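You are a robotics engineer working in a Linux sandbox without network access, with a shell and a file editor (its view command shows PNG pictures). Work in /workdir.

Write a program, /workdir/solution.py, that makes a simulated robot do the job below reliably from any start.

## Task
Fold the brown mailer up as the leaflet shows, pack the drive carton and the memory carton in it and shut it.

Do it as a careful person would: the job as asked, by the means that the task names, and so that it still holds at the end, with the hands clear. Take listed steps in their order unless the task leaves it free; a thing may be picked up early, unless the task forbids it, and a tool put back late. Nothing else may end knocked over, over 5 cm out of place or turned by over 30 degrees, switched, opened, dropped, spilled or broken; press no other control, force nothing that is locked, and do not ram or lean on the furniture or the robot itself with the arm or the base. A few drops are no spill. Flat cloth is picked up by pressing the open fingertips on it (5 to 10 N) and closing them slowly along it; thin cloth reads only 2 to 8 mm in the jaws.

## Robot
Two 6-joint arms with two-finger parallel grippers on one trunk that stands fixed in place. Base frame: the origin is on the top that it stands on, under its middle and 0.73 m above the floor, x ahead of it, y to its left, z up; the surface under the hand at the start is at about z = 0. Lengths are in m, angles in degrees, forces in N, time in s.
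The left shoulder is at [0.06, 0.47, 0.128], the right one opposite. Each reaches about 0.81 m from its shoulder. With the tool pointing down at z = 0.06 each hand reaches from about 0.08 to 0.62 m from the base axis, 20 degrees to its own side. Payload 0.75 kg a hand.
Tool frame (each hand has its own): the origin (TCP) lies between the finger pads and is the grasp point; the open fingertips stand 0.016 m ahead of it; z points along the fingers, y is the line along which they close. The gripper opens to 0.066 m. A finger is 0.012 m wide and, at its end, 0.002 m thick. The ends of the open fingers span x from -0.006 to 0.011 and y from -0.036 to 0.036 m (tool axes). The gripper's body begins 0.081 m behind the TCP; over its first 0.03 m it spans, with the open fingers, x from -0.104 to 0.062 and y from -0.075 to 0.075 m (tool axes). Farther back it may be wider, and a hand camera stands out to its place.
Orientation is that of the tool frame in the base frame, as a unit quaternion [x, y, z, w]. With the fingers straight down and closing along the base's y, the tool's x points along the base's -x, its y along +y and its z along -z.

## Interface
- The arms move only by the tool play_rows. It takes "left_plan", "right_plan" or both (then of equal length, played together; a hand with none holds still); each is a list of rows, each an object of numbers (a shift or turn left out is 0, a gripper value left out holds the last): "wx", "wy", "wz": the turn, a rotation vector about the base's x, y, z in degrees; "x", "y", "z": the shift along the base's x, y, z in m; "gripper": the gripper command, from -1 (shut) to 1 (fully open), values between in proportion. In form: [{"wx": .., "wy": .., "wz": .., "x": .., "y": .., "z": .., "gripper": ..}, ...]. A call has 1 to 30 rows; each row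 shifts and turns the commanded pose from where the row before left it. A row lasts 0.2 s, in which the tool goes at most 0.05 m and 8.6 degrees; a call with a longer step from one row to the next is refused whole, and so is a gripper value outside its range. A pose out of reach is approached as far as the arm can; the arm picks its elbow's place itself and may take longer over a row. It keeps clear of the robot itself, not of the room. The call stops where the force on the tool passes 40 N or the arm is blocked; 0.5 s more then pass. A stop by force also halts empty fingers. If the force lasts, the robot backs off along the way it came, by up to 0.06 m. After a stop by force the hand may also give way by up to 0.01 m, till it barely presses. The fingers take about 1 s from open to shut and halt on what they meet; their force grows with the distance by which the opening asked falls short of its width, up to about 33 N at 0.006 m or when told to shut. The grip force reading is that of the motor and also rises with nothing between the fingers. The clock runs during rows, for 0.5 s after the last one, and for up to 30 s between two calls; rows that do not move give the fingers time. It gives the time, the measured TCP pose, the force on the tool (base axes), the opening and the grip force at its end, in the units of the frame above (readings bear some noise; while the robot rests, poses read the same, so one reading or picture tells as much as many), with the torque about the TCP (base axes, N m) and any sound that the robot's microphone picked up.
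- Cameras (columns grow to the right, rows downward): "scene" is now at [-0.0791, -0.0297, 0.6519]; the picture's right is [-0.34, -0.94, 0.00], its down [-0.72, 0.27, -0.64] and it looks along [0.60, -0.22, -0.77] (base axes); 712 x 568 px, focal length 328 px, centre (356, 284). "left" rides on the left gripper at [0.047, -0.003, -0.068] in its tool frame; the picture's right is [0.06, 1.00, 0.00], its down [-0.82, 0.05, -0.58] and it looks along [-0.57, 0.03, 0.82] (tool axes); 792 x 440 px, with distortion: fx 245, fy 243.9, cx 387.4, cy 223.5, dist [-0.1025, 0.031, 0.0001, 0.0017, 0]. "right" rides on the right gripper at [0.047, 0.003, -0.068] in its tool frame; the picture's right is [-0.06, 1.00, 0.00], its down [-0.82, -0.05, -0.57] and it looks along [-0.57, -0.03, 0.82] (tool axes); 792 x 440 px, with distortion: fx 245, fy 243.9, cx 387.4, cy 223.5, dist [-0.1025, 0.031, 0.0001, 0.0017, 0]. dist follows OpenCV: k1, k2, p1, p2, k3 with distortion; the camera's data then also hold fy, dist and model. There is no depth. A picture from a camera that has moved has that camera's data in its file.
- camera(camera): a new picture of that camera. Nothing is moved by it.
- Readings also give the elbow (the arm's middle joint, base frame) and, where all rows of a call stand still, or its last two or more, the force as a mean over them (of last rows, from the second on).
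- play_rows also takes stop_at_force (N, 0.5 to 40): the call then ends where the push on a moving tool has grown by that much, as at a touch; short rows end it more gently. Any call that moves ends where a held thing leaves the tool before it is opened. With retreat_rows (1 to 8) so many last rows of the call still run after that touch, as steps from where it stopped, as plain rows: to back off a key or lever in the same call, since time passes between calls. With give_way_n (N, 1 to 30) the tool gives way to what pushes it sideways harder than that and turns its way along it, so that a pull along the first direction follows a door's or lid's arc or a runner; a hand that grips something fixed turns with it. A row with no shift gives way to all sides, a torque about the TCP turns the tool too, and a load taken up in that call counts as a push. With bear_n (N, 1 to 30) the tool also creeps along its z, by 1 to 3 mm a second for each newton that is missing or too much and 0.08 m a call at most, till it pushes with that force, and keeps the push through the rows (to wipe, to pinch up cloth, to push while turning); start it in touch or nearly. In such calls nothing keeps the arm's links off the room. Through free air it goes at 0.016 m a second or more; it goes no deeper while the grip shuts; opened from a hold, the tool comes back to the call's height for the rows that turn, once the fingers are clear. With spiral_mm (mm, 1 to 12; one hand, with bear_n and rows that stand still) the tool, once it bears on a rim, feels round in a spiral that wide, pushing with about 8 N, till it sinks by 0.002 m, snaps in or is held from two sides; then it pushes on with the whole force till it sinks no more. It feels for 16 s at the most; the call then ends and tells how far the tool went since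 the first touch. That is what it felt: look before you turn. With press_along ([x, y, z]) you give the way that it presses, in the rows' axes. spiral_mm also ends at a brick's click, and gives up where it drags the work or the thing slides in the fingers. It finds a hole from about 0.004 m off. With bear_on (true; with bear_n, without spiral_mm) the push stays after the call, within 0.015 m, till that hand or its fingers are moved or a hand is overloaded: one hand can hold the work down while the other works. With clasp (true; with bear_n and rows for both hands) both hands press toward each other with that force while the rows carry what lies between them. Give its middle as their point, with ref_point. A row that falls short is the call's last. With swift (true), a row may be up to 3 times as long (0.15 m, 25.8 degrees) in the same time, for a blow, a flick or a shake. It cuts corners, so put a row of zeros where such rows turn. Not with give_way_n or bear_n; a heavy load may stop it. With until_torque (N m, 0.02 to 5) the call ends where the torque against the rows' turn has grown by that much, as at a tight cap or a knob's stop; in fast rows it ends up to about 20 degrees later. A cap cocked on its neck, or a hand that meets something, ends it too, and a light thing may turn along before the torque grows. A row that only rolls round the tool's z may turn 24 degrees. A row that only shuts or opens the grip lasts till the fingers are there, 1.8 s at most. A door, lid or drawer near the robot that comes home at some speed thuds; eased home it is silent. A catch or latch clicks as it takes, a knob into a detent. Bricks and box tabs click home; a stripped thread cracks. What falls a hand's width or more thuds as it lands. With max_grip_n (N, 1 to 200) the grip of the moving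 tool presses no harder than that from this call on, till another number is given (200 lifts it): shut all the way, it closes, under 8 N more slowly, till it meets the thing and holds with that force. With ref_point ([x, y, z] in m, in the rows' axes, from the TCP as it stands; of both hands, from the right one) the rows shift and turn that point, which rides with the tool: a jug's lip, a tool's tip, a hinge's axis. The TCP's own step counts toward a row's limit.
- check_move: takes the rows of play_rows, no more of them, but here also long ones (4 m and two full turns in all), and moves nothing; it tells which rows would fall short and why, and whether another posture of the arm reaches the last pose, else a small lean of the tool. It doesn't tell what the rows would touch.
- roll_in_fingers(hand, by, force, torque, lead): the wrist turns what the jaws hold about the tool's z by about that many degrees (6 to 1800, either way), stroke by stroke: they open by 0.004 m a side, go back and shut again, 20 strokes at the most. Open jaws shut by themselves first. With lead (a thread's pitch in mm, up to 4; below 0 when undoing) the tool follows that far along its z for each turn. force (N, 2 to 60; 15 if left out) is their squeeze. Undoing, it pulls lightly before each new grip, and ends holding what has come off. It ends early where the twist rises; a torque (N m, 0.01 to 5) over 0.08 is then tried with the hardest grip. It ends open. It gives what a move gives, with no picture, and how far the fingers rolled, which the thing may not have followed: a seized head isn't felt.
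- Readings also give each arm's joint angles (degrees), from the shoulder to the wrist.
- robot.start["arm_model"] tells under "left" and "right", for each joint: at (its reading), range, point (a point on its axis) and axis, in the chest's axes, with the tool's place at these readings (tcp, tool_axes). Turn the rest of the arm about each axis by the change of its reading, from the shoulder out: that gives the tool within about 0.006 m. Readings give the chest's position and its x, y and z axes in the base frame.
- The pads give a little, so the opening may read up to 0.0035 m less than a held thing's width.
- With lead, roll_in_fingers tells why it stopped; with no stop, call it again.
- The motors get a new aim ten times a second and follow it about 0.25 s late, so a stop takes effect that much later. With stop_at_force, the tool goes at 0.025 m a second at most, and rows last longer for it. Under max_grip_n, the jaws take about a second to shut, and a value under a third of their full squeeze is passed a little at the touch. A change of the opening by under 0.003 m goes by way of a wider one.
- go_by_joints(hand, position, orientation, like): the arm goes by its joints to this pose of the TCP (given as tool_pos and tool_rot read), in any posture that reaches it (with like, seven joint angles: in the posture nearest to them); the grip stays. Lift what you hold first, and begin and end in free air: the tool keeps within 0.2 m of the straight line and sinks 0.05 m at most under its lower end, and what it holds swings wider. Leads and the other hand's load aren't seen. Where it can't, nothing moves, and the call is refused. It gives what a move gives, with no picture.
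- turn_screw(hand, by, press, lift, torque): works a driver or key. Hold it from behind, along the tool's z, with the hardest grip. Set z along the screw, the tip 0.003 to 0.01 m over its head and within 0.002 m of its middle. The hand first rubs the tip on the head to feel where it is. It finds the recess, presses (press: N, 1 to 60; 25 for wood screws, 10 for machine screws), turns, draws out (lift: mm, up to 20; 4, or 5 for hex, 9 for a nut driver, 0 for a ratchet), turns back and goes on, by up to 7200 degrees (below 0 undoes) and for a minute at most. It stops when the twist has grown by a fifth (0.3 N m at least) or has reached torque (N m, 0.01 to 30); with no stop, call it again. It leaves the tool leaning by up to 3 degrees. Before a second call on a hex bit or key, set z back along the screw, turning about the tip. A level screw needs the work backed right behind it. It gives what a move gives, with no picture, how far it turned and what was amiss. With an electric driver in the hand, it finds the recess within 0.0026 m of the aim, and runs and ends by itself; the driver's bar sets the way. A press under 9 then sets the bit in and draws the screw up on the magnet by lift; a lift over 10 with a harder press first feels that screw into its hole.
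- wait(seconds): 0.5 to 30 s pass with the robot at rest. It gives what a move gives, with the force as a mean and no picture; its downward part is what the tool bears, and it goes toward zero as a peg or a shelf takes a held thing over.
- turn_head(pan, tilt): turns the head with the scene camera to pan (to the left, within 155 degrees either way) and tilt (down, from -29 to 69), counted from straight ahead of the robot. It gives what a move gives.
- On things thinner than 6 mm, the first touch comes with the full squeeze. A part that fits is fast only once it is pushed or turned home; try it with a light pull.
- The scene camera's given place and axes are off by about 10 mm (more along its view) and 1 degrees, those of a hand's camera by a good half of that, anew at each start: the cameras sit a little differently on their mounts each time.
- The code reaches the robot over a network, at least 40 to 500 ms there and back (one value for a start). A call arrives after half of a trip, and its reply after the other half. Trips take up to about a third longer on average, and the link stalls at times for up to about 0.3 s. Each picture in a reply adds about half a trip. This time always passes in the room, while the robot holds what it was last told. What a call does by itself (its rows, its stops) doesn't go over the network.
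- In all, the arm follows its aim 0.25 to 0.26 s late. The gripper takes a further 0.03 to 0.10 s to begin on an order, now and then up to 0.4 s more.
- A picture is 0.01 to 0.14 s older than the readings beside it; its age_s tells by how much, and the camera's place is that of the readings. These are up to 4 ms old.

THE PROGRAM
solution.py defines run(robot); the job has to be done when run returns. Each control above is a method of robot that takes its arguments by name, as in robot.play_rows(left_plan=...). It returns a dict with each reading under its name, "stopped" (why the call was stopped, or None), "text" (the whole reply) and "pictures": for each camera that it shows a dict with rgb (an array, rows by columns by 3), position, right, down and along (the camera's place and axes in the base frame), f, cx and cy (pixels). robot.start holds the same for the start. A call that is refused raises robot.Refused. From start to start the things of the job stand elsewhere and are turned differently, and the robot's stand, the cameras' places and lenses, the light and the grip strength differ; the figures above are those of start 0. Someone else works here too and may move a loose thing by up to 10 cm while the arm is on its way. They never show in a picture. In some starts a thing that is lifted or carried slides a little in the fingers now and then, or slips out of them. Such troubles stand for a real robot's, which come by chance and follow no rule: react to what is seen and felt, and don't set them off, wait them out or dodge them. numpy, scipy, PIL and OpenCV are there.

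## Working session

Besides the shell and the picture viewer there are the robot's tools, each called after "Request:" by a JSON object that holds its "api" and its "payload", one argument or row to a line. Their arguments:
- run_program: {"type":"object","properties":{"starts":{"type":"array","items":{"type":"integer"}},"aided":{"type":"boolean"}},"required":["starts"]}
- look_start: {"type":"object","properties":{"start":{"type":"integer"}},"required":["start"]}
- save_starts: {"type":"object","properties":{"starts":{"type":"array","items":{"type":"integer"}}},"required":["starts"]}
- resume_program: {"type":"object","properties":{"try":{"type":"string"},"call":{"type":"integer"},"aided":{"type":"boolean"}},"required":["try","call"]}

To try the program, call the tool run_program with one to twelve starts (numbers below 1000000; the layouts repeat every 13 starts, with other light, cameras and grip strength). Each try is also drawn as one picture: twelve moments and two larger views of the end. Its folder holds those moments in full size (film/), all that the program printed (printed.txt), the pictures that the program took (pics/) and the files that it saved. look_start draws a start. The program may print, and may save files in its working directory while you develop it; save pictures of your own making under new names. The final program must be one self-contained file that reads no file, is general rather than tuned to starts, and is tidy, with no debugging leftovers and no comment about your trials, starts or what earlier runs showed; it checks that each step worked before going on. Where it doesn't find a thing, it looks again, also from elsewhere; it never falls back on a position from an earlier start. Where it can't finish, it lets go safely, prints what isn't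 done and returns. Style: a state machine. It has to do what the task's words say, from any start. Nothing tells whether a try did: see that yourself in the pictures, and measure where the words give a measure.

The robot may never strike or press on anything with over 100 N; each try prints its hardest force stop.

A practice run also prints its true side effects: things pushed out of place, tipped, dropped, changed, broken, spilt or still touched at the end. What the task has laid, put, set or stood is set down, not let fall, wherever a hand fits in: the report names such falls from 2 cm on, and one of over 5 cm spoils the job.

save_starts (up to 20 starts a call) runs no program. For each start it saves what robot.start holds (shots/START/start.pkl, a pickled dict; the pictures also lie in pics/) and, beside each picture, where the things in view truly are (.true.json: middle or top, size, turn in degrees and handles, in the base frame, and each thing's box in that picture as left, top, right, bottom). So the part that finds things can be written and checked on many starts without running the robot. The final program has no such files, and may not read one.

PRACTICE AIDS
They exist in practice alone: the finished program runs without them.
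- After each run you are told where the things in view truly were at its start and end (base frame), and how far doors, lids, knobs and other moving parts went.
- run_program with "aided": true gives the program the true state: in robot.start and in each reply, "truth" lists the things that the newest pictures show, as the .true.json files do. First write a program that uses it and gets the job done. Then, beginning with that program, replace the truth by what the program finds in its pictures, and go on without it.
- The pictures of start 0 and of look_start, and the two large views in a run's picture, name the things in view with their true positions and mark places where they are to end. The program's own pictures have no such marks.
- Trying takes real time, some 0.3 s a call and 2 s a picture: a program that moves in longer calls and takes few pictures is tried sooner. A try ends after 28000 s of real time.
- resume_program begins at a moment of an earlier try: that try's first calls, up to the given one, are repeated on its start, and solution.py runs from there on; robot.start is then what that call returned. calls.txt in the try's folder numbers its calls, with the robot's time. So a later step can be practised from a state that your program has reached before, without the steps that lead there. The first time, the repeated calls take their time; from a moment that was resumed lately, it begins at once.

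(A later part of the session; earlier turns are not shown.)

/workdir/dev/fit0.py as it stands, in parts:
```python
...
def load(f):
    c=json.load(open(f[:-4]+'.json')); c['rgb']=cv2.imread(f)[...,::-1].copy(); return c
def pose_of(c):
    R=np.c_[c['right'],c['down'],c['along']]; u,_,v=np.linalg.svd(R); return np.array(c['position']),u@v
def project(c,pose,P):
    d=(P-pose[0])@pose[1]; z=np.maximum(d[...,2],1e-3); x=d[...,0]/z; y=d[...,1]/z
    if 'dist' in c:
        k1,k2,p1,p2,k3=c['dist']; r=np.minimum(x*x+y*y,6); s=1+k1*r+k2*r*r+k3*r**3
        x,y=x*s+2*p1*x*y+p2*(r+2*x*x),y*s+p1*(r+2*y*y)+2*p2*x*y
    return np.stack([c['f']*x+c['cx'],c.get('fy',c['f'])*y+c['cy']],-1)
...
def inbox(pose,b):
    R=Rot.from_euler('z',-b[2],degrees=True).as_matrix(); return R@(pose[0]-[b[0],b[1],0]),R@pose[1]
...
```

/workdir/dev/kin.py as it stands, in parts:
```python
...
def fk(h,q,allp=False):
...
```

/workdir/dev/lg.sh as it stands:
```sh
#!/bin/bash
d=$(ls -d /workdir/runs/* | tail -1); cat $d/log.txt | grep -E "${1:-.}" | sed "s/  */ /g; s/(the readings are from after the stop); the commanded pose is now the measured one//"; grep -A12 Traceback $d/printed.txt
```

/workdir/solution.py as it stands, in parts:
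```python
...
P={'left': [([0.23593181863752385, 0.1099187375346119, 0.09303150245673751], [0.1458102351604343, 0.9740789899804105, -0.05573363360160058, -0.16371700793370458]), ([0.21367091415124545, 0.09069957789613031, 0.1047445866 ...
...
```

View /workdir/pics/a.png

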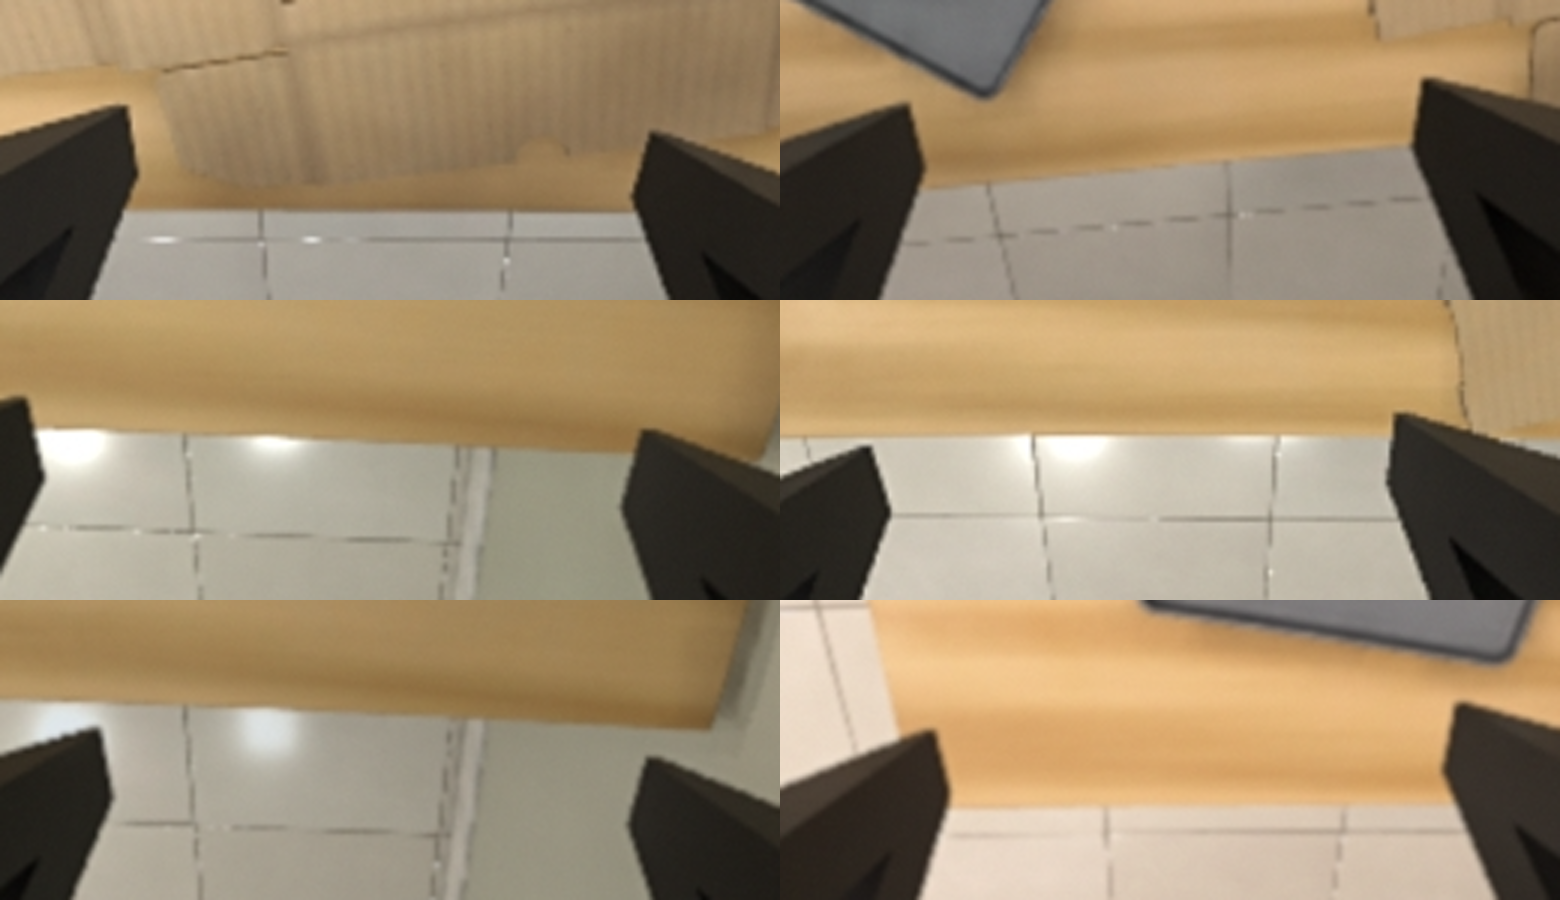

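```bash
cd /workdir/dev; cat > tips.py <<'E'
import sys,pickle,numpy as np,cv2
from fit0 import *
def rays(c,uv):
    K=np.array([[c['f'],0,c['cx']],[0,c.get('fy',c['f']),c['cy']],[0,0,1]]); d=np.array(c.get('dist',[0]*5),float)
    p=cv2.undistortPointsIter(np.float64(uv).reshape(-1,1,2),K,d,None,None,(3,30,1e-8)).reshape(-1,2)
    return np.c_[p,np.ones(len(p))]
def corners(c,guess):
    g=cv2.resize(c['rgb'].max(2).astype(np.float32),None,fx=4,fy=4,interpolation=cv2.INTER_LINEAR); out=[]
    for (u,v),s in zip(guess,(1,-1)):
        u0,v0=int(u*4)-140,int(v*4)-120; w=g[v0:v0+280,u0:u0+280]
        lo,hi=np.percentile(w,[8,75]); m=(w<lo+.5*(hi-lo)).astype(np.uint8)
        k=max(cv2.findContours(m,cv2.RETR_EXTERNAL,cv2.CHAIN_APPROX_NONE)[0],key=cv2.contourArea)[:,0].astype(float)
        a=k[np.argmax(k@[s*.45,-1])]; b=k[np.argmax(k@[s*1,.1])]
        out+=[(a+[u0,v0]+.5)/4-.5,(b+[u0,v0]+.5)/4-.5]
    return np.array(out)
if __name__=='__main__':
  for h in ('left','right'):
    A=[]
    for s in range(13):
        st=pickle.load(open(f'../shots/{s}/start.pkl','rb')); c=st['pictures'][h]
        tp=np.array(st[h+'_tool_pos']); tR=Rot.from_quat(st[h+'_tool_rot']).as_matrix(); p,R=pose_of(c); cp,cR=tR.T@(p-tp),tR.T@R
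        uv=corners(c,project(c,(cp,cR),np.array([[.011,-.033,.016],[.011,.033,.016]])))
        r=rays(c,uv)@cR.T; P=cp+r*((.016-cp[2])/r[:,2])[:,None]; A.append(P[:,:2].ravel()*1e3)
        print(h,s,round(c['f']),(cp*1e3).round(1),np.degrees(Rot.from_matrix(cR).as_rotvec()).round(1),A[-1].round(1))
    print(np.median(A,0).round(1),np.std(A,0).round(1))
E
python3 tips.py
```

```text
left 0 245 [ 47.4  -3.1 -67.5] [-28.  -26.5  83.6] [  9.  -33.2  -1.  -32.6   9.4  32.9  -0.5  32.9]
left 1 245 [ 46.6  -3.5 -67.3] [-28.1 -26.5  83.7] [  5.7 -37.2  -3.5 -36.8   5.6  27.6  -4.1  27.5]
left 2 245 [ 46.5  -2.5 -67.4] [-27.9 -26.4  83.7] [  5.1 -39.5  -5.  -39.    4.6  27.8  -4.9  27.5]
left 3 245 [ 46.4  -2.8 -67.2] [-28.2 -26.5  83.6] [ 16.1 -20.2   6.9 -20.7   8.5  32.1  -3.5  32.3]
left 4 245 [ 47.1  -2.5 -67.7] [-28.1 -26.3  83.6] [ 10.9 -29.3   2.3 -28.9  10.7  29.5   1.8  29.6]
left 5 245 [ 47.5  -2.4 -67.7] [-28.1 -26.4  83.7] [ 11.7 -36.4   1.2 -36.1  11.6  33.3   1.2  33.1]
left 6 245 [ 46.5  -3.3 -67.1] [-28.  -26.4  83.6] [  4.6 -31.7  -5.8 -31.5   4.1  34.5  -5.6  34. ]
left 7 245 [ 47.6  -2.5 -67.1] [-28.1 -26.4  83.7] [  3.5 -29.4  -5.8 -29.1   3.   34.9  -6.7  34.9]
left 8 245 [ 46.3  -2.7 -67.1] [-28.  -26.5  83.7] [  4.8 -36.4  -5.6 -36.    4.8  33.7  -5.7  33.7]
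left 9 245 [ 47.   -2.6 -67.6] [-28.1 -26.4  83.6] [ 10.2 -33.3   0.5 -32.9  10.4  33.7   0.4  33.8]
left 10 245 [ 47.8  -3.5 -67.6] [-27.9 -26.4  83.6] [  5.5 -36.8  -4.2 -36.5   5.1  31.6  -5.2  31.5]
left 11 245 [ 47.2  -2.1 -67.1] [-28.1 -26.4  83.5] [  3.7 -36.5  -6.2 -36.2   3.3  31.8  -6.9  31.6]
left 12 245 [ 46.4  -2.6 -67.8] [-28.1 -26.3  83.7] [ 16.8 -37.6   5.8 -37.5  16.2  37.    4.8  37.1]
[  5.7 -36.4  -3.5 -36.    5.6  32.9  -4.1  32.9] [4.4 4.9 4.4 4.8 3.8 2.6 3.6 2.7]
right 0 245 [ 47.    2.4 -67.9] [-27.  -28.6  90.3] [ 12.3 -31.6   2.9 -31.7  11.7  32.2   2.1  31.8]
right 1 245 [ 46.5   3.6 -67.8] [-26.9 -28.6  90.3] [  6.2 -29.8  -3.3 -29.5   6.9  36.   -2.5  35.3]
right 2 245 [ 47.1   3.2 -68. ] [-26.7 -28.5  90.3] [ 10.8 -27.9   1.9 -27.9  10.3  29.9   1.7  29.5]
right 3 245 [ 46.7   3.4 -67.9] [-26.9 -28.6  90.2] [  6.7 -37.1  -4.1 -37.2   7.1  30.   -3.   29.9]
right 4 245 [ 47.5   2.8 -68.1] [-26.8 -28.4  90.2] [ 15.9 -34.2   5.3 -33.8  16.6  37.4   6.1  37.1]
right 5 245 [ 47.5   2.1 -68.1] [-26.9 -28.5  90.2] [  9.4 -23.1   1.  -21.6   4.5  31.3  -6.   31. ]
right 6 245 [ 46.4   3.2 -67.7] [-26.9 -28.5  90.1] [ 13.1 -31.8   3.2 -31.8  13.4  36.1   3.9  35.6]
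right 7 245 [ 47.5   2.4 -68.2] [-27.  -28.4  90.3] [ 10.5 -29.7   1.3 -29.8  11.6  30.4   2.3  30.2]
right 8 245 [ 46.9   3.6 -67.8] [-26.9 -28.5  90.3] [  8.7 -28.   -1.5 -28.1  22.8  19.4  17.8  19.6]
right 9 245 [ 47.4   3.3 -68. ] [-26.9 -28.4  90.2] [  9.4 -44.9  -1.8 -44.6   9.6  29.8  -2.   29.5]
right 10 245 [ 46.5   2.2 -68.2] [-26.8 -28.5  90.3] [ 14.8 -19.3  10.1 -19.9  12.6  37.    2.2  26.1]
right 11 245 [ 47.8   2.7 -67.7] [-26.8 -28.4  90.2] [ 10.  -26.5   0.7 -26.2   9.5  39.4  -0.5  39.3]
right 12 245 [ 46.9   3.3 -68.1] [-26.9 -28.4  90.2] [ 12.1 -36.4   1.5 -36.5  13.   29.1   3.   28.9]
[ 10.5 -29.8   1.3 -29.8  11.6  31.3   2.1  30.2] [2.7 6.3 3.6 6.3 4.5 5.  5.6 4.9]
```

```bash
cd /workdir/dev; cat > cal3.py <<'E'
from fit1 import *
from tips import rays
import sys,kin
def corners(img):
    g=cv2.resize(img.astype(np.float32),None,fx=4,fy=4,interpolation=cv2.INTER_LINEAR)[400:1040,800:2340]; out=[]
    lo,hi=np.percentile(g,[10,70]); m=(g<(lo+hi)/2).astype(np.uint8)
    ks=sorted(cv2.findContours(m,cv2.RETR_EXTERNAL,cv2.CHAIN_APPROX_NONE)[0],key=cv2.contourArea)[-2:]
    for k,s in zip(sorted(ks,key=lambda k:k[:,0,0].mean()),(1,-1)):
        k=k[:,0]+[800,400]; out+=[k[np.argmax(k@[s*.45,-1])],k[np.argmax(k@[s,.1])]]
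    return (np.array(out)+.5)/4-.5
def grav(pts,ax,tp,tR):
    ms=[(1,.8,(pts[1]+pts[2])/2+0*tp),(2,.75,pts[2]+.55*(pts[4]-pts[2])),(4,.12,pts[4]+.03*tR[:,2]),(5,.65,tp+tR@[0.008,0,-.105])]
    return np.array([sum(ax[k]@np.cross(c-pts[k],[0,0,-9.8*m]) for j,m,c in ms if j>=k) for k in range(6)])
for run,b in (('011_start8',(.331,.002,-7.7)),('011_start10',(.331,.054,-2.5))):
  res=pickle.load(open(f'cal2_{run}.pkl','rb'))
  for h in res:
    x,out=res[h]; out=[o for o in out if o[7]>=70]
    cs=[load(o[9]) for o in out[:12]]; uv=corners(np.median([c['rgb'].max(2) for c in cs],0)); c=cs[0]
    mp=np.median([o[2].T@(o[5][0]-o[1]) for o in out],0); mR=Rot.from_matrix([o[2].T@o[5][1] for o in out]).mean().as_matrix()
    G=[grav(o[4],o[3],o[1],o[2]) for o in out]
    def cam(o,g,x):
        q,tp,tR,ax,pts,(p,R)=o[:6]; p=p+tR@x[6:9]; R=Rot.from_rotvec(tR@x[9:12]).as_matrix()@R
        d=x[:6].copy(); d[1:5]+=x[14:18]*g[1:5]+x[18:22]*np.tanh(g[1:5]/.1)
        for k in range(5,-1,-1):
            Q=Rot.from_rotvec(ax[k]*d[k]).as_matrix(); p=pts[k]+Q@(p-pts[k]); R=Q@R
        return inbox((p,R),(b[0]+x[22],b[1]+x[23],b[2]+np.degrees(x[24])))
    for name,sf,sb in (('off',1e-6,1e-6),('flex',.02,1e-6),('back',1e-6,.02),('both',.02,.02)):
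        sig=np.r_[[.03]*6,[.006]*3,[.012]*3,.003,.003,[sf]*4,[sb]*4,.0004,.0004,.004]
        def f(x):
            r=[]
            for o,g in zip(out,G):
                p,R=cam(o,g,x); pt=np.array([0,.0,.11])   # point near the fingertips
                a=np.array([-.05,0,.1])@np.eye(3); a=o[5][1].T@(o[1]-o[5][0])
                r.append(np.r_[((p+R@a)-(o[6][0]+o[6][1]@a))/.001,Rot.from_matrix(R@o[6][1].T).as_rotvec()/.005])
            T=np.array([[.008+x[12],-.033,.016],[-.002+x[13],-.033,.016],[.008+x[12],.033,.016],[-.002+x[13],.033,.016]])
            e=project(c,(mp+x[6:9],Rot.from_rotvec(x[9:12]).as_matrix()@mR),T)-uv
            return np.r_[np.ravel(r),e.ravel()/.3,x/sig]
        s=least_squares(f,np.zeros(25),loss='soft_l1',f_scale=2,x_scale=sig); x=s.x; r=s.fun[:6*len(out)].reshape(-1,6)
        print(run[4:],h,name,'off',np.degrees(x[:6]).round(1),'mnt',(x[6:9]*1e3).round(1),np.degrees(x[9:12]).round(1),'tipx',(x[12:14]*1e3).round(1),'flex',np.degrees(x[14:18]).round(2),'bk',np.degrees(x[18:22]).round(2),'rms',np.sqrt((r**2).mean(0)).round(1),'tip',abs(s.fun[6*len(out):][:8]*.3).max().round(1))
E
time python3 cal3.py
```

```text
start8 left off off [-0.3  0.8 -0.9 -1.1  2.5 -0.3] mnt [-0.6  0.6  4.9] [-0.1  0.3 -0.2] tipx [-0.8 -0.8] flex [-0.  0. -0.  0.] bk [ 0. -0. -0.  0.] rms [0.4 1.1 0.7 1.3 0.5 0.6] tip 0.8
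start8 left flex off [-0.3  1.3 -1.8 -1.3  2.4 -0.3] mnt [-0.7  0.6  4.8] [-0.1  0.3 -0.2] tipx [-0.9 -0.9] flex [-0.08  0.27 -0.74  0.18] bk [ 0. -0.  0.  0.] rms [0.4 1.  0.6 1.2 0.5 0.6] tip 0.7
start8 left back off [-0.3  0.6 -0.6 -1.4  2.5 -0.3] mnt [-0.6  0.6  4.9] [-0.1  0.3 -0.2] tipx [-0.8 -0.7] flex [-0.  0. -0. -0.] bk [ 0.24 -0.28 -0.26  0.09] rms [0.4 1.  0.7 1.2 0.5 0.6] tip 0.8
start8 left both off [-0.3  0.9 -1.3 -1.3  2.4 -0.3] mnt [-0.6  0.6  4.8] [-0.1  0.3 -0.2] tipx [-0.9 -0.9] flex [-0.08  0.28 -0.75 -0.24] bk [ 0.4  -0.56  0.01  0.08] rms [0.4 1.  0.6 1.2 0.5 0.6] tip 0.7
start8 right off off [-0.2  0.4 -0.5 -0.4  1.  -2.5] mnt [ 0.7 -3.  -0.4] [ 0.6 -0.5  0.4] tipx [0.3 0.3] flex [-0. -0. -0.  0.] bk [ 0. -0. -0.  0.] rms [0.7 0.7 0.8 0.9 0.7 0.3] tip 1.2
start8 right flex off [-0.2  0.4  0.2 -0.5  1.  -2.5] mnt [ 0.6 -3.  -0.4] [ 0.6 -0.6  0.4] tipx [0.2 0.2] flex [-0.01 -0.18 -0.36  0.16] bk [ 0.  0. -0. -0.] rms [0.7 0.7 0.8 0.9 0.7 0.3] tip 1.2
start8 right back off [-0.2  0.3 -0.3 -0.7  1.  -2.5] mnt [ 0.7 -3.  -0.4] [ 0.6 -0.5  0.4] tipx [0.3 0.3] flex [-0. -0. -0.  0.] bk [ 0.11 -0.14 -0.29  0.  ] rms [0.7 0.7 0.8 0.9 0.7 0.3] tip 1.2
start8 right both off [-0.2  0.3  0.1 -0.5  1.  -2.5] mnt [ 0.6 -3.  -0.4] [ 0.6 -0.6  0.4] tipx [0.2 0.2] flex [-0.01 -0.18 -0.32  0.19] bk [ 0.12  0.05 -0.06 -0.01] rms [0.7 0.7 0.8 0.9 0.7 0.3] tip 1.2
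start10 left off off [ 0.5 -0.7  0.7  0.  -1.9 -2.8] mnt [1.  1.  2.3] [-0.3  0.5 -0.5] tipx [-0.3 -0.3] flex [-0.  0.  0. -0.] bk [-0.  0.  0. -0.] rms [0.9 1.7 0.6 1.8 1.  0.4] tip 0.5
start10 left flex off [ 0.5 -0.3 -0.3  0.  -1.9 -2.8] mnt [0.9 0.9 2.3] [-0.3  0.5 -0.5] tipx [-0.3 -0.3] flex [-0.06  0.27  0.01 -0.34] bk [-0. -0.  0.  0.] rms [0.8 1.6 0.7 1.8 1.  0.3] tip 0.5
start10 left back off [ 0.5 -0.5  0.5  0.1 -1.9 -2.8] mnt [1.  1.  2.3] [-0.3  0.5 -0.5] tipx [-0.3 -0.3] flex [-0.  0. -0. -0.] bk [-0.23  0.23  0.03 -0.  ] rms [0.9 1.7 0.6 1.8 1.  0.4] tip 0.5
start10 left both off [ 0.5 -0.2 -0.2  0.  -1.9 -2.8] mnt [0.9 0.9 2.3] [-0.3  0.5 -0.5] tipx [-0.3 -0.3] flex [-0.06  0.26 -0.03 -0.43] bk [-0.09 -0.08  0.03  0.02] rms [0.8 1.6 0.7 1.7 1.  0.3] tip 0.5
start10 right off off [-1.1 -0.2 -0.3  2.3  1.2 -6.9] mnt [ 9.7 -0.2 -1.8] [-0.4  0.4  0.5] tipx [1.  0.7] flex [ 0. -0.  0.  0.] bk [-0. -0. -0.  0.] rms [0.8 0.7 1.2 0.9 0.6 0.4] tip 0.9
start10 right flex off [-1.2 -0.5  0.3  2.4  1.2 -6.9] mnt [ 9.7 -0.2 -1.8] [-0.3  0.3  0.5] tipx [1.1 0.7] flex [ 0.04 -0.17  0.06  0.33] bk [-0.  0. -0.  0.] rms [0.7 0.7 1.2 0.8 0.6 0.4] tip 0.8
start10 right back off [-1.1 -0.1 -0.2  2.3  1.2 -6.9] mnt [ 9.7 -0.2 -1.8] [-0.4  0.4  0.5] tipx [1.  0.7] flex [ 0. -0.  0. -0.] bk [-0.06 -0.09 -0.06  0.02] rms [0.8 0.7 1.2 0.9 0.6 0.4] tip 0.9
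start10 right both off [-1.2 -0.3  0.3  2.3  1.2 -6.9] mnt [ 9.7 -0.2 -1.8] [-0.3  0.3  0.5] tipx [1.1 0.7] flex [ 0.04 -0.17  0.14  0.11] bk [-0.14  0.11 -0.12  0.06] rms [0.7 0.7 1.1 0.8 0.6 0.5] tip 0.8
real	1m10.147s
user	1m9.685s
sys	0m0.717s
```

```bash
cd /workdir/dev; cat > fr2.py <<'E'
import kin,pickle,numpy as np
from scipy.spatial.transform import Rotation as Rot
np.set_printoptions(precision=2,suppress=True,linewidth=220)
D=pickle.load(open('fr1.pkl','rb'))
def grav(h,q):
    tp,tR,pts=kin.fk(h,q,True); ax=[]
    for k in range(6):
        d=np.zeros(6); d[k]=.01; ax.append(Rot.from_matrix(kin.fk(h,q+d)[1]@tR.T).as_rotvec()/np.radians(.01))
    ms=[(1,.8,(pts[1]+pts[2])/2+0*tp),(2,.75,pts[2]+.55*(pts[4]-pts[2])),(4,.12,pts[4]+.03*tR[:,2]),(5,.65,tp+tR@[0.008,0,-.105])]
    return np.array([sum(ax[k]@np.cross(c-pts[k],[0,0,-9.8*m]) for j,m,c in ms if j>=k) for k in range(6)])
for (run,h),o in D.items():
    q,e,d=[np.array([x[i] for x in o]) for i in range(3)]; G=np.array([grav(h,x) for x in q])
    print(run,h)
    for j in range(6):
        A=np.c_[q[:,0]*0+1,-np.tanh(d[:,j]/1.),G[:,j]-G[:,j].mean()]; x=np.linalg.lstsq(A,e[:,j],rcond=None)[0]
        A2=np.c_[A,d[:,j]/10]; x2=np.linalg.lstsq(A2,e[:,j],rcond=None)[0]
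        print('  ',j,x,'G',G[:,j].mean().round(2),'res',(A@x-e[:,j]).std().round(2),'raw',e[:,j].std().round(2),'|',x2,(A2@x2-e[:,j]).std().round(2))
E
python3 fr2.py
```

```text
011_start8 left
   0 [ 5.25e-01  1.77e-01 -1.15e+09] G 0.0 res 0.19 raw 0.24 | [ 5.25e-01  1.75e-01 -1.14e+09 -1.53e-03] 0.19
   1 [-0.21  0.87  0.14] G 5.69 res 0.49 raw 0.87 | [-0.21  0.85  0.14 -0.01] 0.49
   2 [ 0.62  0.66 -1.26] G 3.29 res 0.51 raw 0.77 | [ 0.55  0.87 -0.98  0.14] 0.49
   3 [-1.02  0.03  1.31] G -0.23 res 0.5 raw 0.52 | [-1.02 -0.    1.23 -0.02] 0.5
   4 [0.02 0.04 2.65] G -0.01 res 0.58 raw 0.63 | [0.03 0.31 3.42 0.21] 0.53
   5 [  1.05   0.1  -18.97] G -0.01 res 0.47 raw 0.52 | [  1.06   0.06 -17.65  -0.01] 0.47
011_start8 right
   0 [1.50e-02 1.50e-01 5.93e+09] G -0.0 res 0.22 raw 0.26 | [2.24e-02 1.87e-01 5.47e+09 3.85e-02] 0.22
   1 [0.2  0.94 0.18] G 5.41 res 0.64 raw 1.06 | [ 0.19  0.8   0.25 -0.13] 0.62
   2 [ 0.71  0.71 -0.76] G 3.31 res 0.5 raw 0.88 | [ 0.71  0.59 -0.55 -0.08] 0.47
   3 [-0.77  0.28 -1.45] G -0.29 res 0.6 raw 0.65 | [-0.77  0.26 -1.52 -0.02] 0.6
   4 [-0.04  0.32  1.2 ] G -0.02 res 0.4 raw 0.59 | [-0.04  0.26  1.03 -0.04] 0.4
   5 [  0.43   0.17 -18.94] G -0.01 res 0.58 raw 0.67 | [  0.42   0.42 -21.63   0.1 ] 0.51
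011_start10 left
   0 [1.06e-01 1.77e-01 6.41e+08] G -0.0 res 0.38 raw 0.41 | [1.06e-01 1.97e-01 9.90e+08 1.72e-02] 0.38
   1 [-1.08  0.91  0.07] G 5.63 res 0.55 raw 0.97 | [-1.07  0.95  0.07  0.03] 0.54
   2 [ 0.73  0.76 -0.94] G 3.32 res 0.57 raw 0.87 | [ 0.65  1.02 -0.57  0.18] 0.54
   3 [-0.25  0.23 -0.25] G -0.24 res 0.76 raw 0.78 | [-0.26  0.33  0.07  0.06] 0.76
   4 [0.19 0.23 1.97] G -0.0 res 0.65 raw 0.71 | [ 0.19  0.18  1.86 -0.03] 0.65
   5 [ 0.58  0.1  -0.63] G -0.01 res 0.69 raw 0.69 | [ 0.59  0.    2.74 -0.03] 0.68
011_start10 right
   0 [      -0.04        0.16 71513195.43] G -0.0 res 0.28 raw 0.32 | [       -0.03         0.18 -57292633.85         0.02] 0.28
   1 [-0.28  0.88  0.14] G 5.38 res 0.53 raw 0.94 | [-0.3   0.75  0.2  -0.12] 0.5
   2 [ 0.88  0.66 -0.78] G 3.32 res 0.47 raw 0.82 | [ 0.87  0.47 -0.45 -0.12] 0.4
   3 [-0.64  0.28 -3.18] G -0.29 res 1.02 raw 1.09 | [-0.64  0.32 -3.02  0.03] 1.02
   4 [-0.16  0.33  1.28] G -0.02 res 0.41 raw 0.61 | [-0.16  0.2   0.93 -0.09] 0.39
   5 [  0.63   0.03 -21.39] G -0.01 res 1.0 raw 1.04 | [  0.59   0.53 -26.71   0.2 ] 0.83
```

```bash
mkdir -p /workdir/src; cd /workdir/src; cat > core.py <<'E'
"""Folds a flat mailer into a box, packs two cartons in it and shuts it, with two arms."""
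import cv2
import numpy as np
from scipy.ndimage import map_coordinates
from scipy.optimize import least_squares
from scipy.spatial.transform import Rotation

HANDS = ("left", "right")
X, Y, Z = np.eye(3)


class Failed(Exception):
    """A step did not do what it should."""


# ---------------------------------------------------------------- poses (4 x 4 matrices)

def spin(vector):
    """Rotation matrix of a rotation vector in radians."""
    return cv2.Rodrigues(np.asarray(vector, float))[0]


def spin_of(matrix):
    return Rotation.from_matrix(matrix).as_rotvec()


def pose(position=(0, 0, 0), rotation=np.eye(3)):
    result = np.eye(4)
    result[:3, :3], result[:3, 3] = rotation, position
    return result


def turn(axis, degrees, point=(0, 0, 0)):
    """Turn about an axis through a point."""
    rotation = spin(np.radians(degrees) * np.asarray(axis, float))
    return pose(point - rotation @ point, rotation)


def apply(frame, points):
    return np.asarray(points, float) @ frame[:3, :3].T + frame[:3, 3]


def yaw_of(frame):
    return np.degrees(np.arctan2(frame[1, 0], frame[0, 0]))


def on_table(x, y, yaw):
    return pose((x, y, 0)) @ turn(Z, yaw)


def cos_sin(degrees):
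    return np.cos(np.radians(degrees)), np.sin(np.radians(degrees))


def pointing(heading, dip, roll=0):
    """Hand turned to a heading and dipped below level; without roll its jaws close level."""
    level = np.array([[0, 0, 1], [0, 1, 0], [-1, 0, 0]])
    return (turn(Z, heading) @ turn(Y, dip) @ turn(X, roll))[:3, :3] @ level


def between(a, b, share, point):
    """Pose on the way from a to b, along which the given tool point runs straight."""
    rotation = spin(share * spin_of(b[:3, :3] @ a[:3, :3].T)) @ a[:3, :3]
    return pose(apply(a, point) * (1 - share) + apply(b, point) * share - rotation @ point, rotation)


# ---------------------------------------------------------------- arms

TIP = np.array([0.003, 0, 0.016])
OPEN = 0.066


class Arm:
    """Kinematics of one arm, with the errors of its readings and the lag of its soft joints."""
    JOINTS = [0, 1, 3, 4, 5, 6]
    FRICTION = np.radians([0.15, 0.8, 0.65, 0.25, 0.3, 0.15])

    def __init__(self, hand, start):
        model, self.hand = start["arm_model"][hand], hand
        chest = pose(start["chest position"], np.transpose(start["chest axes"]))
        axes = np.array(model["axis"], float)[self.JOINTS] @ chest[:3, :3].T
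        self.axes = axes / np.linalg.norm(axes, axis=1)[:, None]
        self.points = apply(chest, np.array(model["point"])[self.JOINTS])
        self.zero = np.radians(model["at"])[self.JOINTS]
        self.range = np.radians(model["range"])[self.JOINTS]
        self.rest = chest @ pose(model["tcp"], Rotation.from_matrix(np.transpose(model["tool_axes"])).as_matrix())
        self.offset = np.zeros(6)       # true joint angles less the read ones
        self.lag = np.zeros(6)          # read joint angles less the commanded ones, friction aside
        self.sense = np.zeros(6)        # the way each joint last turned
        self.read(start)
        self.command = self.reading
        self.aim = self.joints

    def chain(self, joints):
        """Tool pose and Jacobian."""
        frame, axes, points = np.eye(4), [], []
        for axis, point, angle in zip(self.axes, self.points, joints - self.zero):
            axes.append(frame[:3, :3] @ axis)
            points.append(apply(frame, point))
            frame = frame @ turn(axis, np.degrees(angle), point)
        frame = frame @ self.rest
        return frame, np.c_[np.cross(axes, frame[:3, 3] - points), axes].T

    def solve(self, goal, joints):
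        """Joint angles near the given ones that bring the tool to the goal."""
        for _ in range(30):
            frame, jacobian = self.chain(joints)
            error = np.r_[goal[:3, 3] - frame[:3, 3], spin_of(goal[:3, :3] @ frame[:3, :3].T)]
            if np.abs(error).max() < 2e-5:
                break
            step = np.linalg.solve(jacobian.T @ jacobian + 1e-5 * np.eye(6), jacobian.T @ error)
            joints = np.clip(joints + step / max(1, np.abs(step).max() / 0.4), *self.range.T)
        return joints

    def read(self, reply):
        hand = self.hand
        self.reading = pose(reply[hand + "_tool_pos"], Rotation.from_quat(reply[hand + "_tool_rot"]).as_matrix())
        self.read_joints = self.solve(self.reading, np.radians(reply[hand + "_joint angles"])[self.JOINTS])
        self.opening = reply[hand + "_opening"]
        self.force = np.array(reply[hand + "_wrist_force"])

    @property
    def joints(self):
        return self.read_joints + self.offset

    @property
    def tool(self):
        return self.chain(self.joints)[0]

    @property
    def goal(self):
        return self.chain(self.aim)[0]

    def learn_lag(self):
        """Take the present shortfall of a free hand as the lag to be made up for."""
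        commanded = self.solve(self.command, self.read_joints)
        self.lag = self.read_joints - commanded + self.FRICTION * self.sense
        self.aim = self.joints

    def row_to(self, goal):
        """The next row of a plan: it leads the goal by the lag and the friction."""
        joints = self.solve(goal, self.aim)
        self.sense = np.clip(self.sense + (joints - self.aim) / np.radians(0.12), -1, 1)
        self.aim = joints
        command = self.chain(joints - self.offset - self.lag + self.FRICTION * self.sense)[0]
        shift = command[:3, 3] - self.command[:3, 3]
        twist = np.degrees(spin_of(command[:3, :3] @ self.command[:3, :3].T))
        shift /= max(1, np.linalg.norm(shift) / 0.049)
        twist /= max(1, np.linalg.norm(twist) / 8.5)
        self.command = pose(self.command[:3, 3] + shift, spin(np.radians(twist)) @ self.command[:3, :3])
        return dict(zip(("x", "y", "z", "wx", "wy", "wz"), map(float, np.r_[shift, twist])))


class Rig:
    """Both arms, moved in true coordinates."""

    def __init__(self, robot):
        self.robot = robot
        self.arms = {hand: Arm(hand, robot.start) for hand in HANDS}
        self.reply = robot.start

    def call(self, name, **arguments):
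        reply = getattr(self.robot, name)(**arguments)
        if "left_tool_pos" in reply:
            self.reply = reply
            for arm in self.arms.values():
                arm.read(reply)
        return reply

    def move(self, paths, speed=0.15, grip=None, free=True, hold=0, **options):
        """Lead the hands through their lists of poses in step. Returns why it was stopped, or None."""
        grip = grip or {}
        paths = {hand: list(path) if isinstance(path, list) else [path] for hand, path in paths.items()}
        for hand in paths:
            if free is True or hand in (free or ()):
                self.arms[hand].learn_lag()
        last = {hand: self.arms[hand].goal for hand in paths}
        plans = {hand: [] for hand in {*paths, *grip}}
        for index in range(max(map(len, paths.values()), default=0)):
            goals = {hand: path[min(index, len(path) - 1)] for hand, path in paths.items()}
            shift = max(np.linalg.norm(apply(goals[hand], TIP) - apply(last[hand], TIP)) for hand in paths)
            twist = max(np.linalg.norm(spin_of(goals[hand][:3, :3] @ last[hand][:3, :3].T)) for hand in paths)
            count = int(max(shift / (0.2 * speed), np.degrees(twist) / min(6.5, 2 + 40 * speed))) + 1
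            for step in range(1, count + 1):
                for hand in paths:
                    plans[hand].append(self.arms[hand].row_to(between(last[hand], goals[hand], step / count, TIP)))
            last = goals
        length = max(max(map(len, plans.values())) + hold, 1)
        for hand, plan in plans.items():
            plan += [{"x": 0.0} for _ in range(length - len(plan))]
            if hand in grip:
                plan[0]["gripper"] = float(2 * grip[hand] / OPEN - 1)
        for first in range(0, length, 30):
            rows = {hand + "_plan": plan[first:first + 30] for hand, plan in plans.items()}
            reply = self.call("play_rows", **rows, **options)
            if reply["stopped"]:
                for hand in plans:
                    arm = self.arms[hand]
                    arm.command, arm.aim = arm.reading, arm.joints
                return reply["stopped"]
        return None

    def miss(self, hand, goal):
        return np.linalg.norm(apply(goal, TIP) - apply(self.arms[hand].tool, TIP))

    def place(self, paths, tolerance=0.0015, **options):
        """Move free hands, then correct them until they stand where they should."""
        stopped = self.move(paths, **options)
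        goals = {hand: path[-1] if isinstance(path, list) else path for hand, path in paths.items()}
        for _ in range(4):
            off = {hand: goal for hand, goal in goals.items() if self.miss(hand, goal) > tolerance}
            if stopped or not off:
                break
            stopped = self.move(off)
        return stopped
E
cat > dev.py <<'E'


# ---------------------------------------------------------------- DEV ONLY
import pickle, os, sys
np.set_printoptions(precision=1, suppress=True, linewidth=200)
LOG = open('log.txt', 'w')
def log(*a): print(*a, file=LOG, flush=True)
SHORT = {'front wall':'F','back wall':'B','lid':'Lid','tuck flap':'Flap'}
def short(n):
    n = n[13:]
    if n in SHORT: return SHORT[n]
    w = n.split(); s = {'left': 'r', 'right': 'l'}.get(w[0])
    return (s + '.' + {'inner wall':'in','wall top':'top','outer wall':'S','front ear':'fe','back ear':'be'}.get(' '.join(w[1:]), ' '.join(w[1:]))) if s else n
class DevRig(Rig):
    n = 0; truth = []; box = np.eye(4)
    def call(self, name, **a):
        r = Rig.call(self, name, **a); self.n += 1
        if r.get('truth'): self.truth = r['truth']
        s = [l for l in r['text'].split('\n') if 'sound' in l or 'hear' in l or 'commanded' in l or 'reach' in l]
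        if r['stopped'] or s: log(self.n, '!!', r['stopped'] or '', s if not r['stopped'] else [l for l in s if r['stopped'][:20] not in l])
        return r
    def st(self, tag, hands=HANDS):
        inv = np.linalg.inv(self.box); out = []
        for h in hands:
            a = self.arms[h]; p = apply(inv @ a.tool, TIP) * 1e3; g = apply(inv @ a.goal, TIP) * 1e3
            out += [h[0].upper(), p, 'e', p - g, 'F', (a.force @ self.box[:3, :3]).round().astype(int), 'o%.1f' % (a.opening * 1e3)]
        log(self.n, tag, *out)
    def q(self, h): log('   q', h, np.degrees(self.arms[h].joints).round())
    def see(self, *cams):
        for c in cams or ['scene']:
            r = self.call('camera', camera=c)
        log(self.n, 'see', ' '.join('%s=%.0f' % (short(t['name']), t['now']) for t in self.truth if abs(t.get('now', 0)) > 0.7), [(t['centre'], t['yaw'] - 90, t['tilt']) for t in self.truth if t['name'] == 'brown mailer'])
        return r['pictures'][c]
    def true_box(self):
        d = {t['name'][13:]: t for t in self.truth}
        a, b = (np.array(d[s + ' outer wall']['pivot']) for s in ('left', 'right')); c = (a + b) / 2
        self.box = on_table(c[0], c[1], np.degrees(np.arctan2(*(b - a)[1::-1])) - 90); return self.box
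    def save(self, tag):
        pickle.dump({k: v for k, v in self.__dict__.items() if k != 'robot'}, open('ck_%s.pkl' % tag, 'wb')); log(self.n, 'CHECKPOINT', tag)
    @classmethod
    def load(cls, robot, run, tag):
        import glob
        self = cls.__new__(cls); self.__dict__.update(pickle.load(open(glob.glob('/workdir/runs/%03d_*/ck_%s.pkl' % (run, tag))[0], 'rb'))); self.robot = robot; return self
def cal8(rig):
    for h, o in (('left', [-0.3,0.8,-0.9,-1.1,2.5,-0.3]), ('right', [-0.2,0.4,-0.5,-0.4,1.0,-2.5])):
        rig.arms[h].offset = np.radians(o); rig.arms[h].aim = rig.arms[h].joints
def at(frame, position, rotation, point=TIP):
    return frame @ pose(np.asarray(position, float) / 1e3 - rotation @ point, rotation)
def finger(side, opening=OPEN): return TIP + [0, side * (opening / 2 + 0.001), 0]
E
cat > ../dev/x.sh <<'E'
#!/bin/bash
cat /workdir/src/core.py /workdir/src/dev.py - > /workdir/solution.py; python3 -m py_compile /workdir/solution.py
E
chmod +x ../dev/x.sh; cd ..
python3 - <<'E'
import pickle,os
os.chdir('/tmp')
exec(open('/workdir/src/core.py').read()); exec(open('/workdir/src/dev.py').read())
st=pickle.load(open('/workdir/shots/8/start.pkl','rb'))
for h in HANDS:
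    a=Arm(h,st); print(np.degrees(a.joints),st[h+'_joint angles'],np.degrees(a.axes@X))
a=Arm('right',st)
print(pointing(90,50),pointing(90,50,90),pointing(0,90))
B=on_table(.331,.002,-7.7)
for az,el,roll,p in [(90,50,90,(85,-150,0)),(90,50,-90,(85,-150,0)),(120,40,90,(100,-80,0)),(120,40,0,(100,-80,30)),(60,40,90,(-90,-150,0)),(90,50,90,(0,-240,0)),(90,60,0,(-30,50,0))]:
    T=at(B,p,pointing(az,el,roll)); q=a.solve(T,np.radians([50,10,90,0,60,0.])); print(az,el,roll,np.degrees(q),np.abs(a.chain(q)[0]-T).max())
E
```

```text
[ 0.1 -3.9 91.1 -0.1 93.5  0.2] [0.1, -3.9, 0.0, 91.1, -0.1, 93.5, 0.1] [  0.    0.1   0.1 -57.2   0.1   0.7]
[  1.5 -17.  103.4  -0.1  94.1   1.3] [1.5, -17.0, 0.0, 103.3, -0.1, 94.1, 1.4] [ 0.  -1.5 -1.5 57.2 -1.5 -0.5]
[[-0.  -1.   0. ]
 [-0.8  0.   0.6]
 [-0.6  0.  -0.8]] [[-1.  -0.   0. ]
 [ 0.   0.8  0.6]
 [-0.   0.6 -0.8]] [[-1.  0.  0.]
 [ 0.  1.  0.]
 [-0.  0. -1.]]
90 50 90 [ 28.6  20.8 116.9  65.7  34.7 -17.5] 5.794020872529337e-07
90 50 -90 [  29.2   20.1  118.1   66.6   34.  -175. ] 0.3801533257417779
120 40 90 [ 28.2  40.7  85.8  58.3  63.6 -26.7] 8.63594500397139e-07
120 40 0 [  28.4   36.6   86.1   56.9   65.4 -113.1] 9.086199431518338e-06
60 40 90 [ 72.7   7.9 150.2  32.  -30.2  75. ] 1.044700172561521e-05
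90 50 90 [ 23.3   5.3 143.3  78.   34.3 -37.5] 4.949134854964621e-06
90 60 0 [ 61.   35.3  84.6  19.3  33.3 -35.1] 3.5985587629738802e-06
```

```bash
cd /workdir; cat >> src/dev.py <<'E'
def Fw(a, s=1): return turn(-s * Y, a, np.array([s * 59, 0, 1.5]))
def Ear(a, e, s=1, side=-1): return Fw(a, s) @ turn(side * X, e, np.array([0, side * 95, 1.5]))
def Sw(a, side=-1): return turn(side * X, a, np.array([0, side * 98, 1.5]))
def Roll(a, r, side=-1): return Sw(a, side) @ turn(side * X, r / 2, np.array([0, side * 161, 1.5])) @ turn(side * X, r / 2, np.array([0, side * 168, 1.5]))
E
dev/x.sh <<'E'
def run(robot):
    g=DevRig(robot); cal8(g); g.call('turn_head',pan=0,tilt=60)
    g.box=B=on_table(.331,.002,-7.7)
    RL=pointing(-90,55); RR=pointing(90,50,90); lo=finger(-1)
    g.place({'left':[at(B,(-45,200,200),pointing(-60,70)),at(B,(-45,60,60),RL),at(B,(-45,40,25),RL)],'right':[at(B,(50,-260,200),pointing(60,70,30)),at(B,(85,-160,60),RR,lo),at(B,(85,-160,15),RR,lo)]}); g.st('over'); g.q('left'); g.q('right')
    g.move({'left':at(B,(-45,40,-10),RL),'right':at(B,(85,-160,-4),RR,lo)},speed=.04); g.st('land')
    g.move({'left':at(B,(-45,20,-10),RL)},speed=.03,free=False); g.st('drag'); g.see(); log(g.true_box()[:2,3]*1e3,yaw_of(g.box)); 
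    g.box=B
    for z,y in ((2,-157),(8,-156),(14,-155),(20,-153)):
        g.move({'right':at(B,(85,y,z),RR,lo)},speed=.03,free=False); g.st('lift'); g.see()
    g.move({'right':at(B,(85,-175,15),RR,lo)},speed=.04,free=False); g.st('back'); g.see()
    g.save('a')
E
```

```text
(no output)
```

Request:
{"api": "run_program", "payload": {
  "starts": [8],
  "aided": true
}}

```text
start 8: the program crashed; ended at 20 s after 19 calls; force stops 0; side effects: mailer back is still touched; picture: runs/012_start8/film.png
truly, at the start (base frame, m): brown mailer middle [0.331, 0.002, 0.002], turned 82.0 degrees; drive carton middle [0.315, -0.391, 0.013], turned 81.0 degrees; brown mailer inside top [0.327, 0.003, 0.003], turned 82.0 degrees; memory carton middle [0.216, -0.375, 0.013], turned 81.0 degrees; order tray middle [0.266, -0.383, 0.006], turned 81.0 degrees; brown mailer right inner wall middle [0.357, 0.2, 0.002], turned to 0.0 degrees (shut 90.0, open 0.0); brown mailer left inner wall middle [0.304, -0.195, 0.002], turned to 0.0 degrees (shut 90.0, open 0.0); brown mailer left wall top middle [0.309, -0.161, 0.002], turned to 0.0 degrees (shut 90.0, open 0.0); brown mailer right wall top middle [0.353, 0.166, 0.002], turned to 0.0 degrees (shut 90.0, open 0.0); brown mailer left outer wall middle [0.313, -0.127, 0.002], turned to -0.0 degrees (shut 90.0, open 0.0); brown mailer right outer wall middle [0.348, 0.131, 0.002], turned to -0.0 degrees (shut 90.0, open 0.0); brown mailer left front ear middle [0.403, -0.13, 0.002], turned to -0.0 degrees (shut 90.0, open 0.0); brown mailer right front ear middle [0.435, 0.11, 0.002], turned to -0.0 degrees (shut 90.0, open 0.0); brown mailer right back ear middle [0.259, 0.134, 0.002], turned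 to 0.0 degrees (shut 90.0, open 0.0); brown mailer left back ear middle [0.226, -0.106, 0.002], turned to 0.0 degrees (shut 90.0, open 0.0)
truly, at the end (base frame, m): brown mailer middle [0.34, -0.013, 0.002], turned 86.0 degrees; drive carton middle [0.315, -0.391, 0.013], turned 81.0 degrees; brown mailer inside top [0.336, -0.013, 0.003], turned 86.0 degrees; memory carton middle [0.216, -0.375, 0.013], turned 81.0 degrees; brown mailer left front ear middle [0.42, -0.141, 0.002], turned to 0.9 degrees (shut 90.0, open 0.0); brown mailer back wall middle [0.249, -0.007, 0.002], turned to 0.0 degrees (shut 90.0, open 0.0); brown mailer left wall top middle [0.328, -0.178, 0.002], turned to 0.0 degrees (shut 90.0, open 0.0); brown mailer left outer wall middle [0.33, -0.143, 0.002], turned to 0.4 degrees (shut 90.0, open 0.0); brown mailer right back ear middle [0.259, 0.114, 0.002], turned to 0.1 degrees (shut 90.0, open 0.0); brown mailer left inner wall middle [0.326, -0.212, 0.002], turned to 0.0 degrees (shut 90.0, open 0.0); brown mailer right outer wall middle [0.349, 0.116, 0.002], turned to 0.0 degrees (shut 90.0, open 0.0); brown mailer right wall top middle [0.351, 0.151, 0.002], turned to -0.0 degrees (shut 90.0, open 0.0); brown mailer front wall middle [0.43, -0.02, 0.002], turned to 0.1 degrees (shut 90.0, open 0.0); brown mailer lid middle [0.161, -0.001, 0.002], turned to 0.0 degrees (shut 90.0, open 0.0); brown mailer right lid wing middle [0.168, 0.109, 0.002], turned to 0.1 degrees (shut 90.0, open 0.0); brown mailer right front ear middle [0.437, 0.101, 0.002], turned to 0.0 degrees (shut 90.0, open 0.0)
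truly, parts that move: brown mailer right inner wall turns from 90 (shut) to 0 (open) degrees: 0 at the start, 0 to 0 on the way, 0 at the end; brown mailer left inner wall turns from 90 (shut) to 0 (open) degrees: 0 at the start, 0 to 0 on the way, 0 at the end; brown mailer left wall top turns from 90 (shut) to 0 (open) degrees: 0 at the start, 0 to 0 on the way, 0 at the end; brown mailer right wall top turns from 90 (shut) to 0 (open) degrees: 0 at the start, 0 to 0 on the way, -0 at the end; brown mailer left outer wall turns from 90 (shut) to 0 (open) degrees: -0 at the start, -0 to 0.4 on the way, 0.4 at the end; brown mailer right outer wall turns from 90 (shut) to 0 (open) degrees: -0 at the start, -0 to -0 on the way, 0 at the end; brown mailer left front ear turns from 90 (shut) to 0 (open) degrees: -0 at the start, -0 to 0.9 on the way, 0.9 at the end; brown mailer right front ear turns from 90 (shut) to 0 (open) degrees: -0 at the start, -0 to -0 on the way, 0 at the end
Traceback (most recent call last):
  File "solution.py", line 280, in run
    g.save('a')
    ~~~~~~^^^^^
  File "solution.py", line 254, in save
    pickle.dump({k: v for k, v in self.__dict__.items() if k != 'robot'}, open('ck_%s.pkl' % tag, 'wb')); log(self.n, 'CHECKPOINT', tag)
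    ~~~~~~~~~~~^^^^^^^^^^^^^^^^^^^^^^^^^^^^^^^^^^^^^^^^^^^^^^^^^^^^^^^^^^^^^^^^^^^^^^^^^^^^^^^^^^^^^^^^^
_pickle.PicklingError: Can't pickle <class '<run_path>.Arm'>: import of module '<run_path>' failed
```

```bash
cd /workdir; dev/lg.sh
```

```text
6 over L [-45.5 39.8 25.5] e [-0.5 -0.2 0.5] F [ 1 -2 -8] o65.9 R [ 86.1 -133.4 38.5] e [1.1 0.5 1.6] F [ -3 -1 -10] o66.1
 q left [ 51. 20. 109. 46. 36. -82.]
 q right [ 30. 17. 113. 57. 37. -5.]
7 land L [-43.7 36.1 7.4] e [ 1.3 -3.9 17.4] F [-3 7 21] o65.9 R [ 86. -133.6 22.9] e [1. 0.4 5. ] F [ 3 -3 14] o65.9
8 drag L [-36.7 18.5 7.7] e [ 8.3 -1.5 17.7] F [-8 18 19] o65.9 R [ 87.4 -133.6 22.8] e [2.4 0.4 4.9] F [ 3 -2 10] o65.4
9 see [([0.339, -0.012, 0.002], -4.0, 0)]
[339.5 -12. ] -4.376350389484131
10 lift L [-36.7 18. 7.6] e [ 8.3 -2. 17.6] F [-9 17 19] o65.9 R [ 87.3 -133. 23.2] e [ 2.3 -2. -0.7] F [-2 -6 -8] o66.1
11 see [([0.34, -0.012, 0.002], -4.0, 0)]
12 lift L [-36.6 17.2 7.6] e [ 8.4 -2.8 17.6] F [-7 15 18] o65.9 R [ 85.9 -131.1 28.4] e [ 0.9 -1.2 -1.5] F [-3 -1 -9] o66.1
13 see r.fe=1 [([0.34, -0.012, 0.002], -4.0, 0)]
14 lift L [-36.6 16.8 7.6] e [ 8.4 -3.2 17.6] F [-6 14 18] o65.9 R [ 84.5 -128.6 33.2] e [-0.5 0.3 -2.6] F [ -2 -1 -10] o66.1
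15 see r.fe=1 [([0.34, -0.013, 0.002], -4.0, 0)]
16 lift L [-36.5 16.4 7.7] e [ 8.5 -3.6 17.7] F [-5 13 17] o65.9 R [ 84. -127.4 40.3] e [-1. -0.5 -1.6] F [-3 -2 -9] o66.1
17 see r.fe=1 [([0.34, -0.013, 0.002], -4.0, 0)]
18 back L [-36.5 16.2 7.8] e [ 8.5 -3.8 17.8] F [-5 13 17] o65.9 R [ 84.5 -147.9 36.7] e [-0.5 1. -0.1] F [11 11 -6] o66.1
19 see r.fe=1 [([0.34, -0.013, 0.002], -4.0, 0)]
Traceback (most recent call last):
  File "solution.py", line 280, in run
    g.save('a')
    ~~~~~~^^^^^
  File "solution.py", line 254, in save
    pickle.dump({k: v for k, v in self.__dict__.items() if k != 'robot'}, open('ck_%s.pkl' % tag, 'wb')); log(self.n, 'CHECKPOINT', tag)
    ~~~~~~~~~~~^^^^^^^^^^^^^^^^^^^^^^^^^^^^^^^^^^^^^^^^^^^^^^^^^^^^^^^^^^^^^^^^^^^^^^^^^^^^^^^^^^^^^^^^^
_pickle.PicklingError: Can't pickle <class '<run_path>.Arm'>: import of module '<run_path>' failed
```

```bash
cd /workdir; python3 - <<'E'
s=open('src/dev.py').read()
s=s.replace("pickle.dump({k: v for k, v in self.__dict__.items() if k != 'robot'}, open","pickle.dump({**{k: v for k, v in self.__dict__.items() if k != 'robot'}, 'arms': {h: a.__dict__ for h, a in self.arms.items()}}, open")
s=s.replace("self.robot = robot; return self","self.robot = robot\n        for h, d in self.arms.items(): self.arms[h] = Arm.__new__(Arm); self.arms[h].__dict__.update(d)\n        return self")
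open('src/dev.py','w').write(s)
E
dev/x.sh <<'E'
def run(robot):
    g=DevRig(robot); cal8(g); g.call('turn_head',pan=0,tilt=60)
    g.box=B=on_table(.331,.002,-7.7)
    RL=pointing(-80,50); RR=pointing(90,50,90); lo=finger(-1)
    g.place({'left':[at(B,(50,200,200),pointing(-60,70)),at(B,(85,60,60),RL),at(B,(85,50,25),RL)],'right':[at(B,(50,-260,200),pointing(60,70,30)),at(B,(85,-160,60),RR,lo),at(B,(85,-160,15),RR,lo)]},grip={'left':0}); g.st('over'); g.q('left'); g.q('right')
    g.move({'left':at(B,(85,50,-3),RL),'right':at(B,(85,-160,-4),RR,lo)},speed=.04); g.st('land')
    g.move({'left':at(B,(85,22,-3),RL)},speed=.03,free=False); g.st('drag'); g.see(); log(g.true_box()[:2,3]*1e3,yaw_of(g.box)); 
    g.box=B
    for a in (4,10,18,26,34):
        c,s=cos_sin(a); g.move({'right':at(B,(85,-106-51*c,51*s),RR,lo)},speed=.03,free=False); g.st('lift'); g.see()
    g.move({'right':at(B,(85,-175,25),RR,lo)},speed=.04,free=False); g.st('back'); g.see()
    g.save('a')
E
```

```text
(no output)
```

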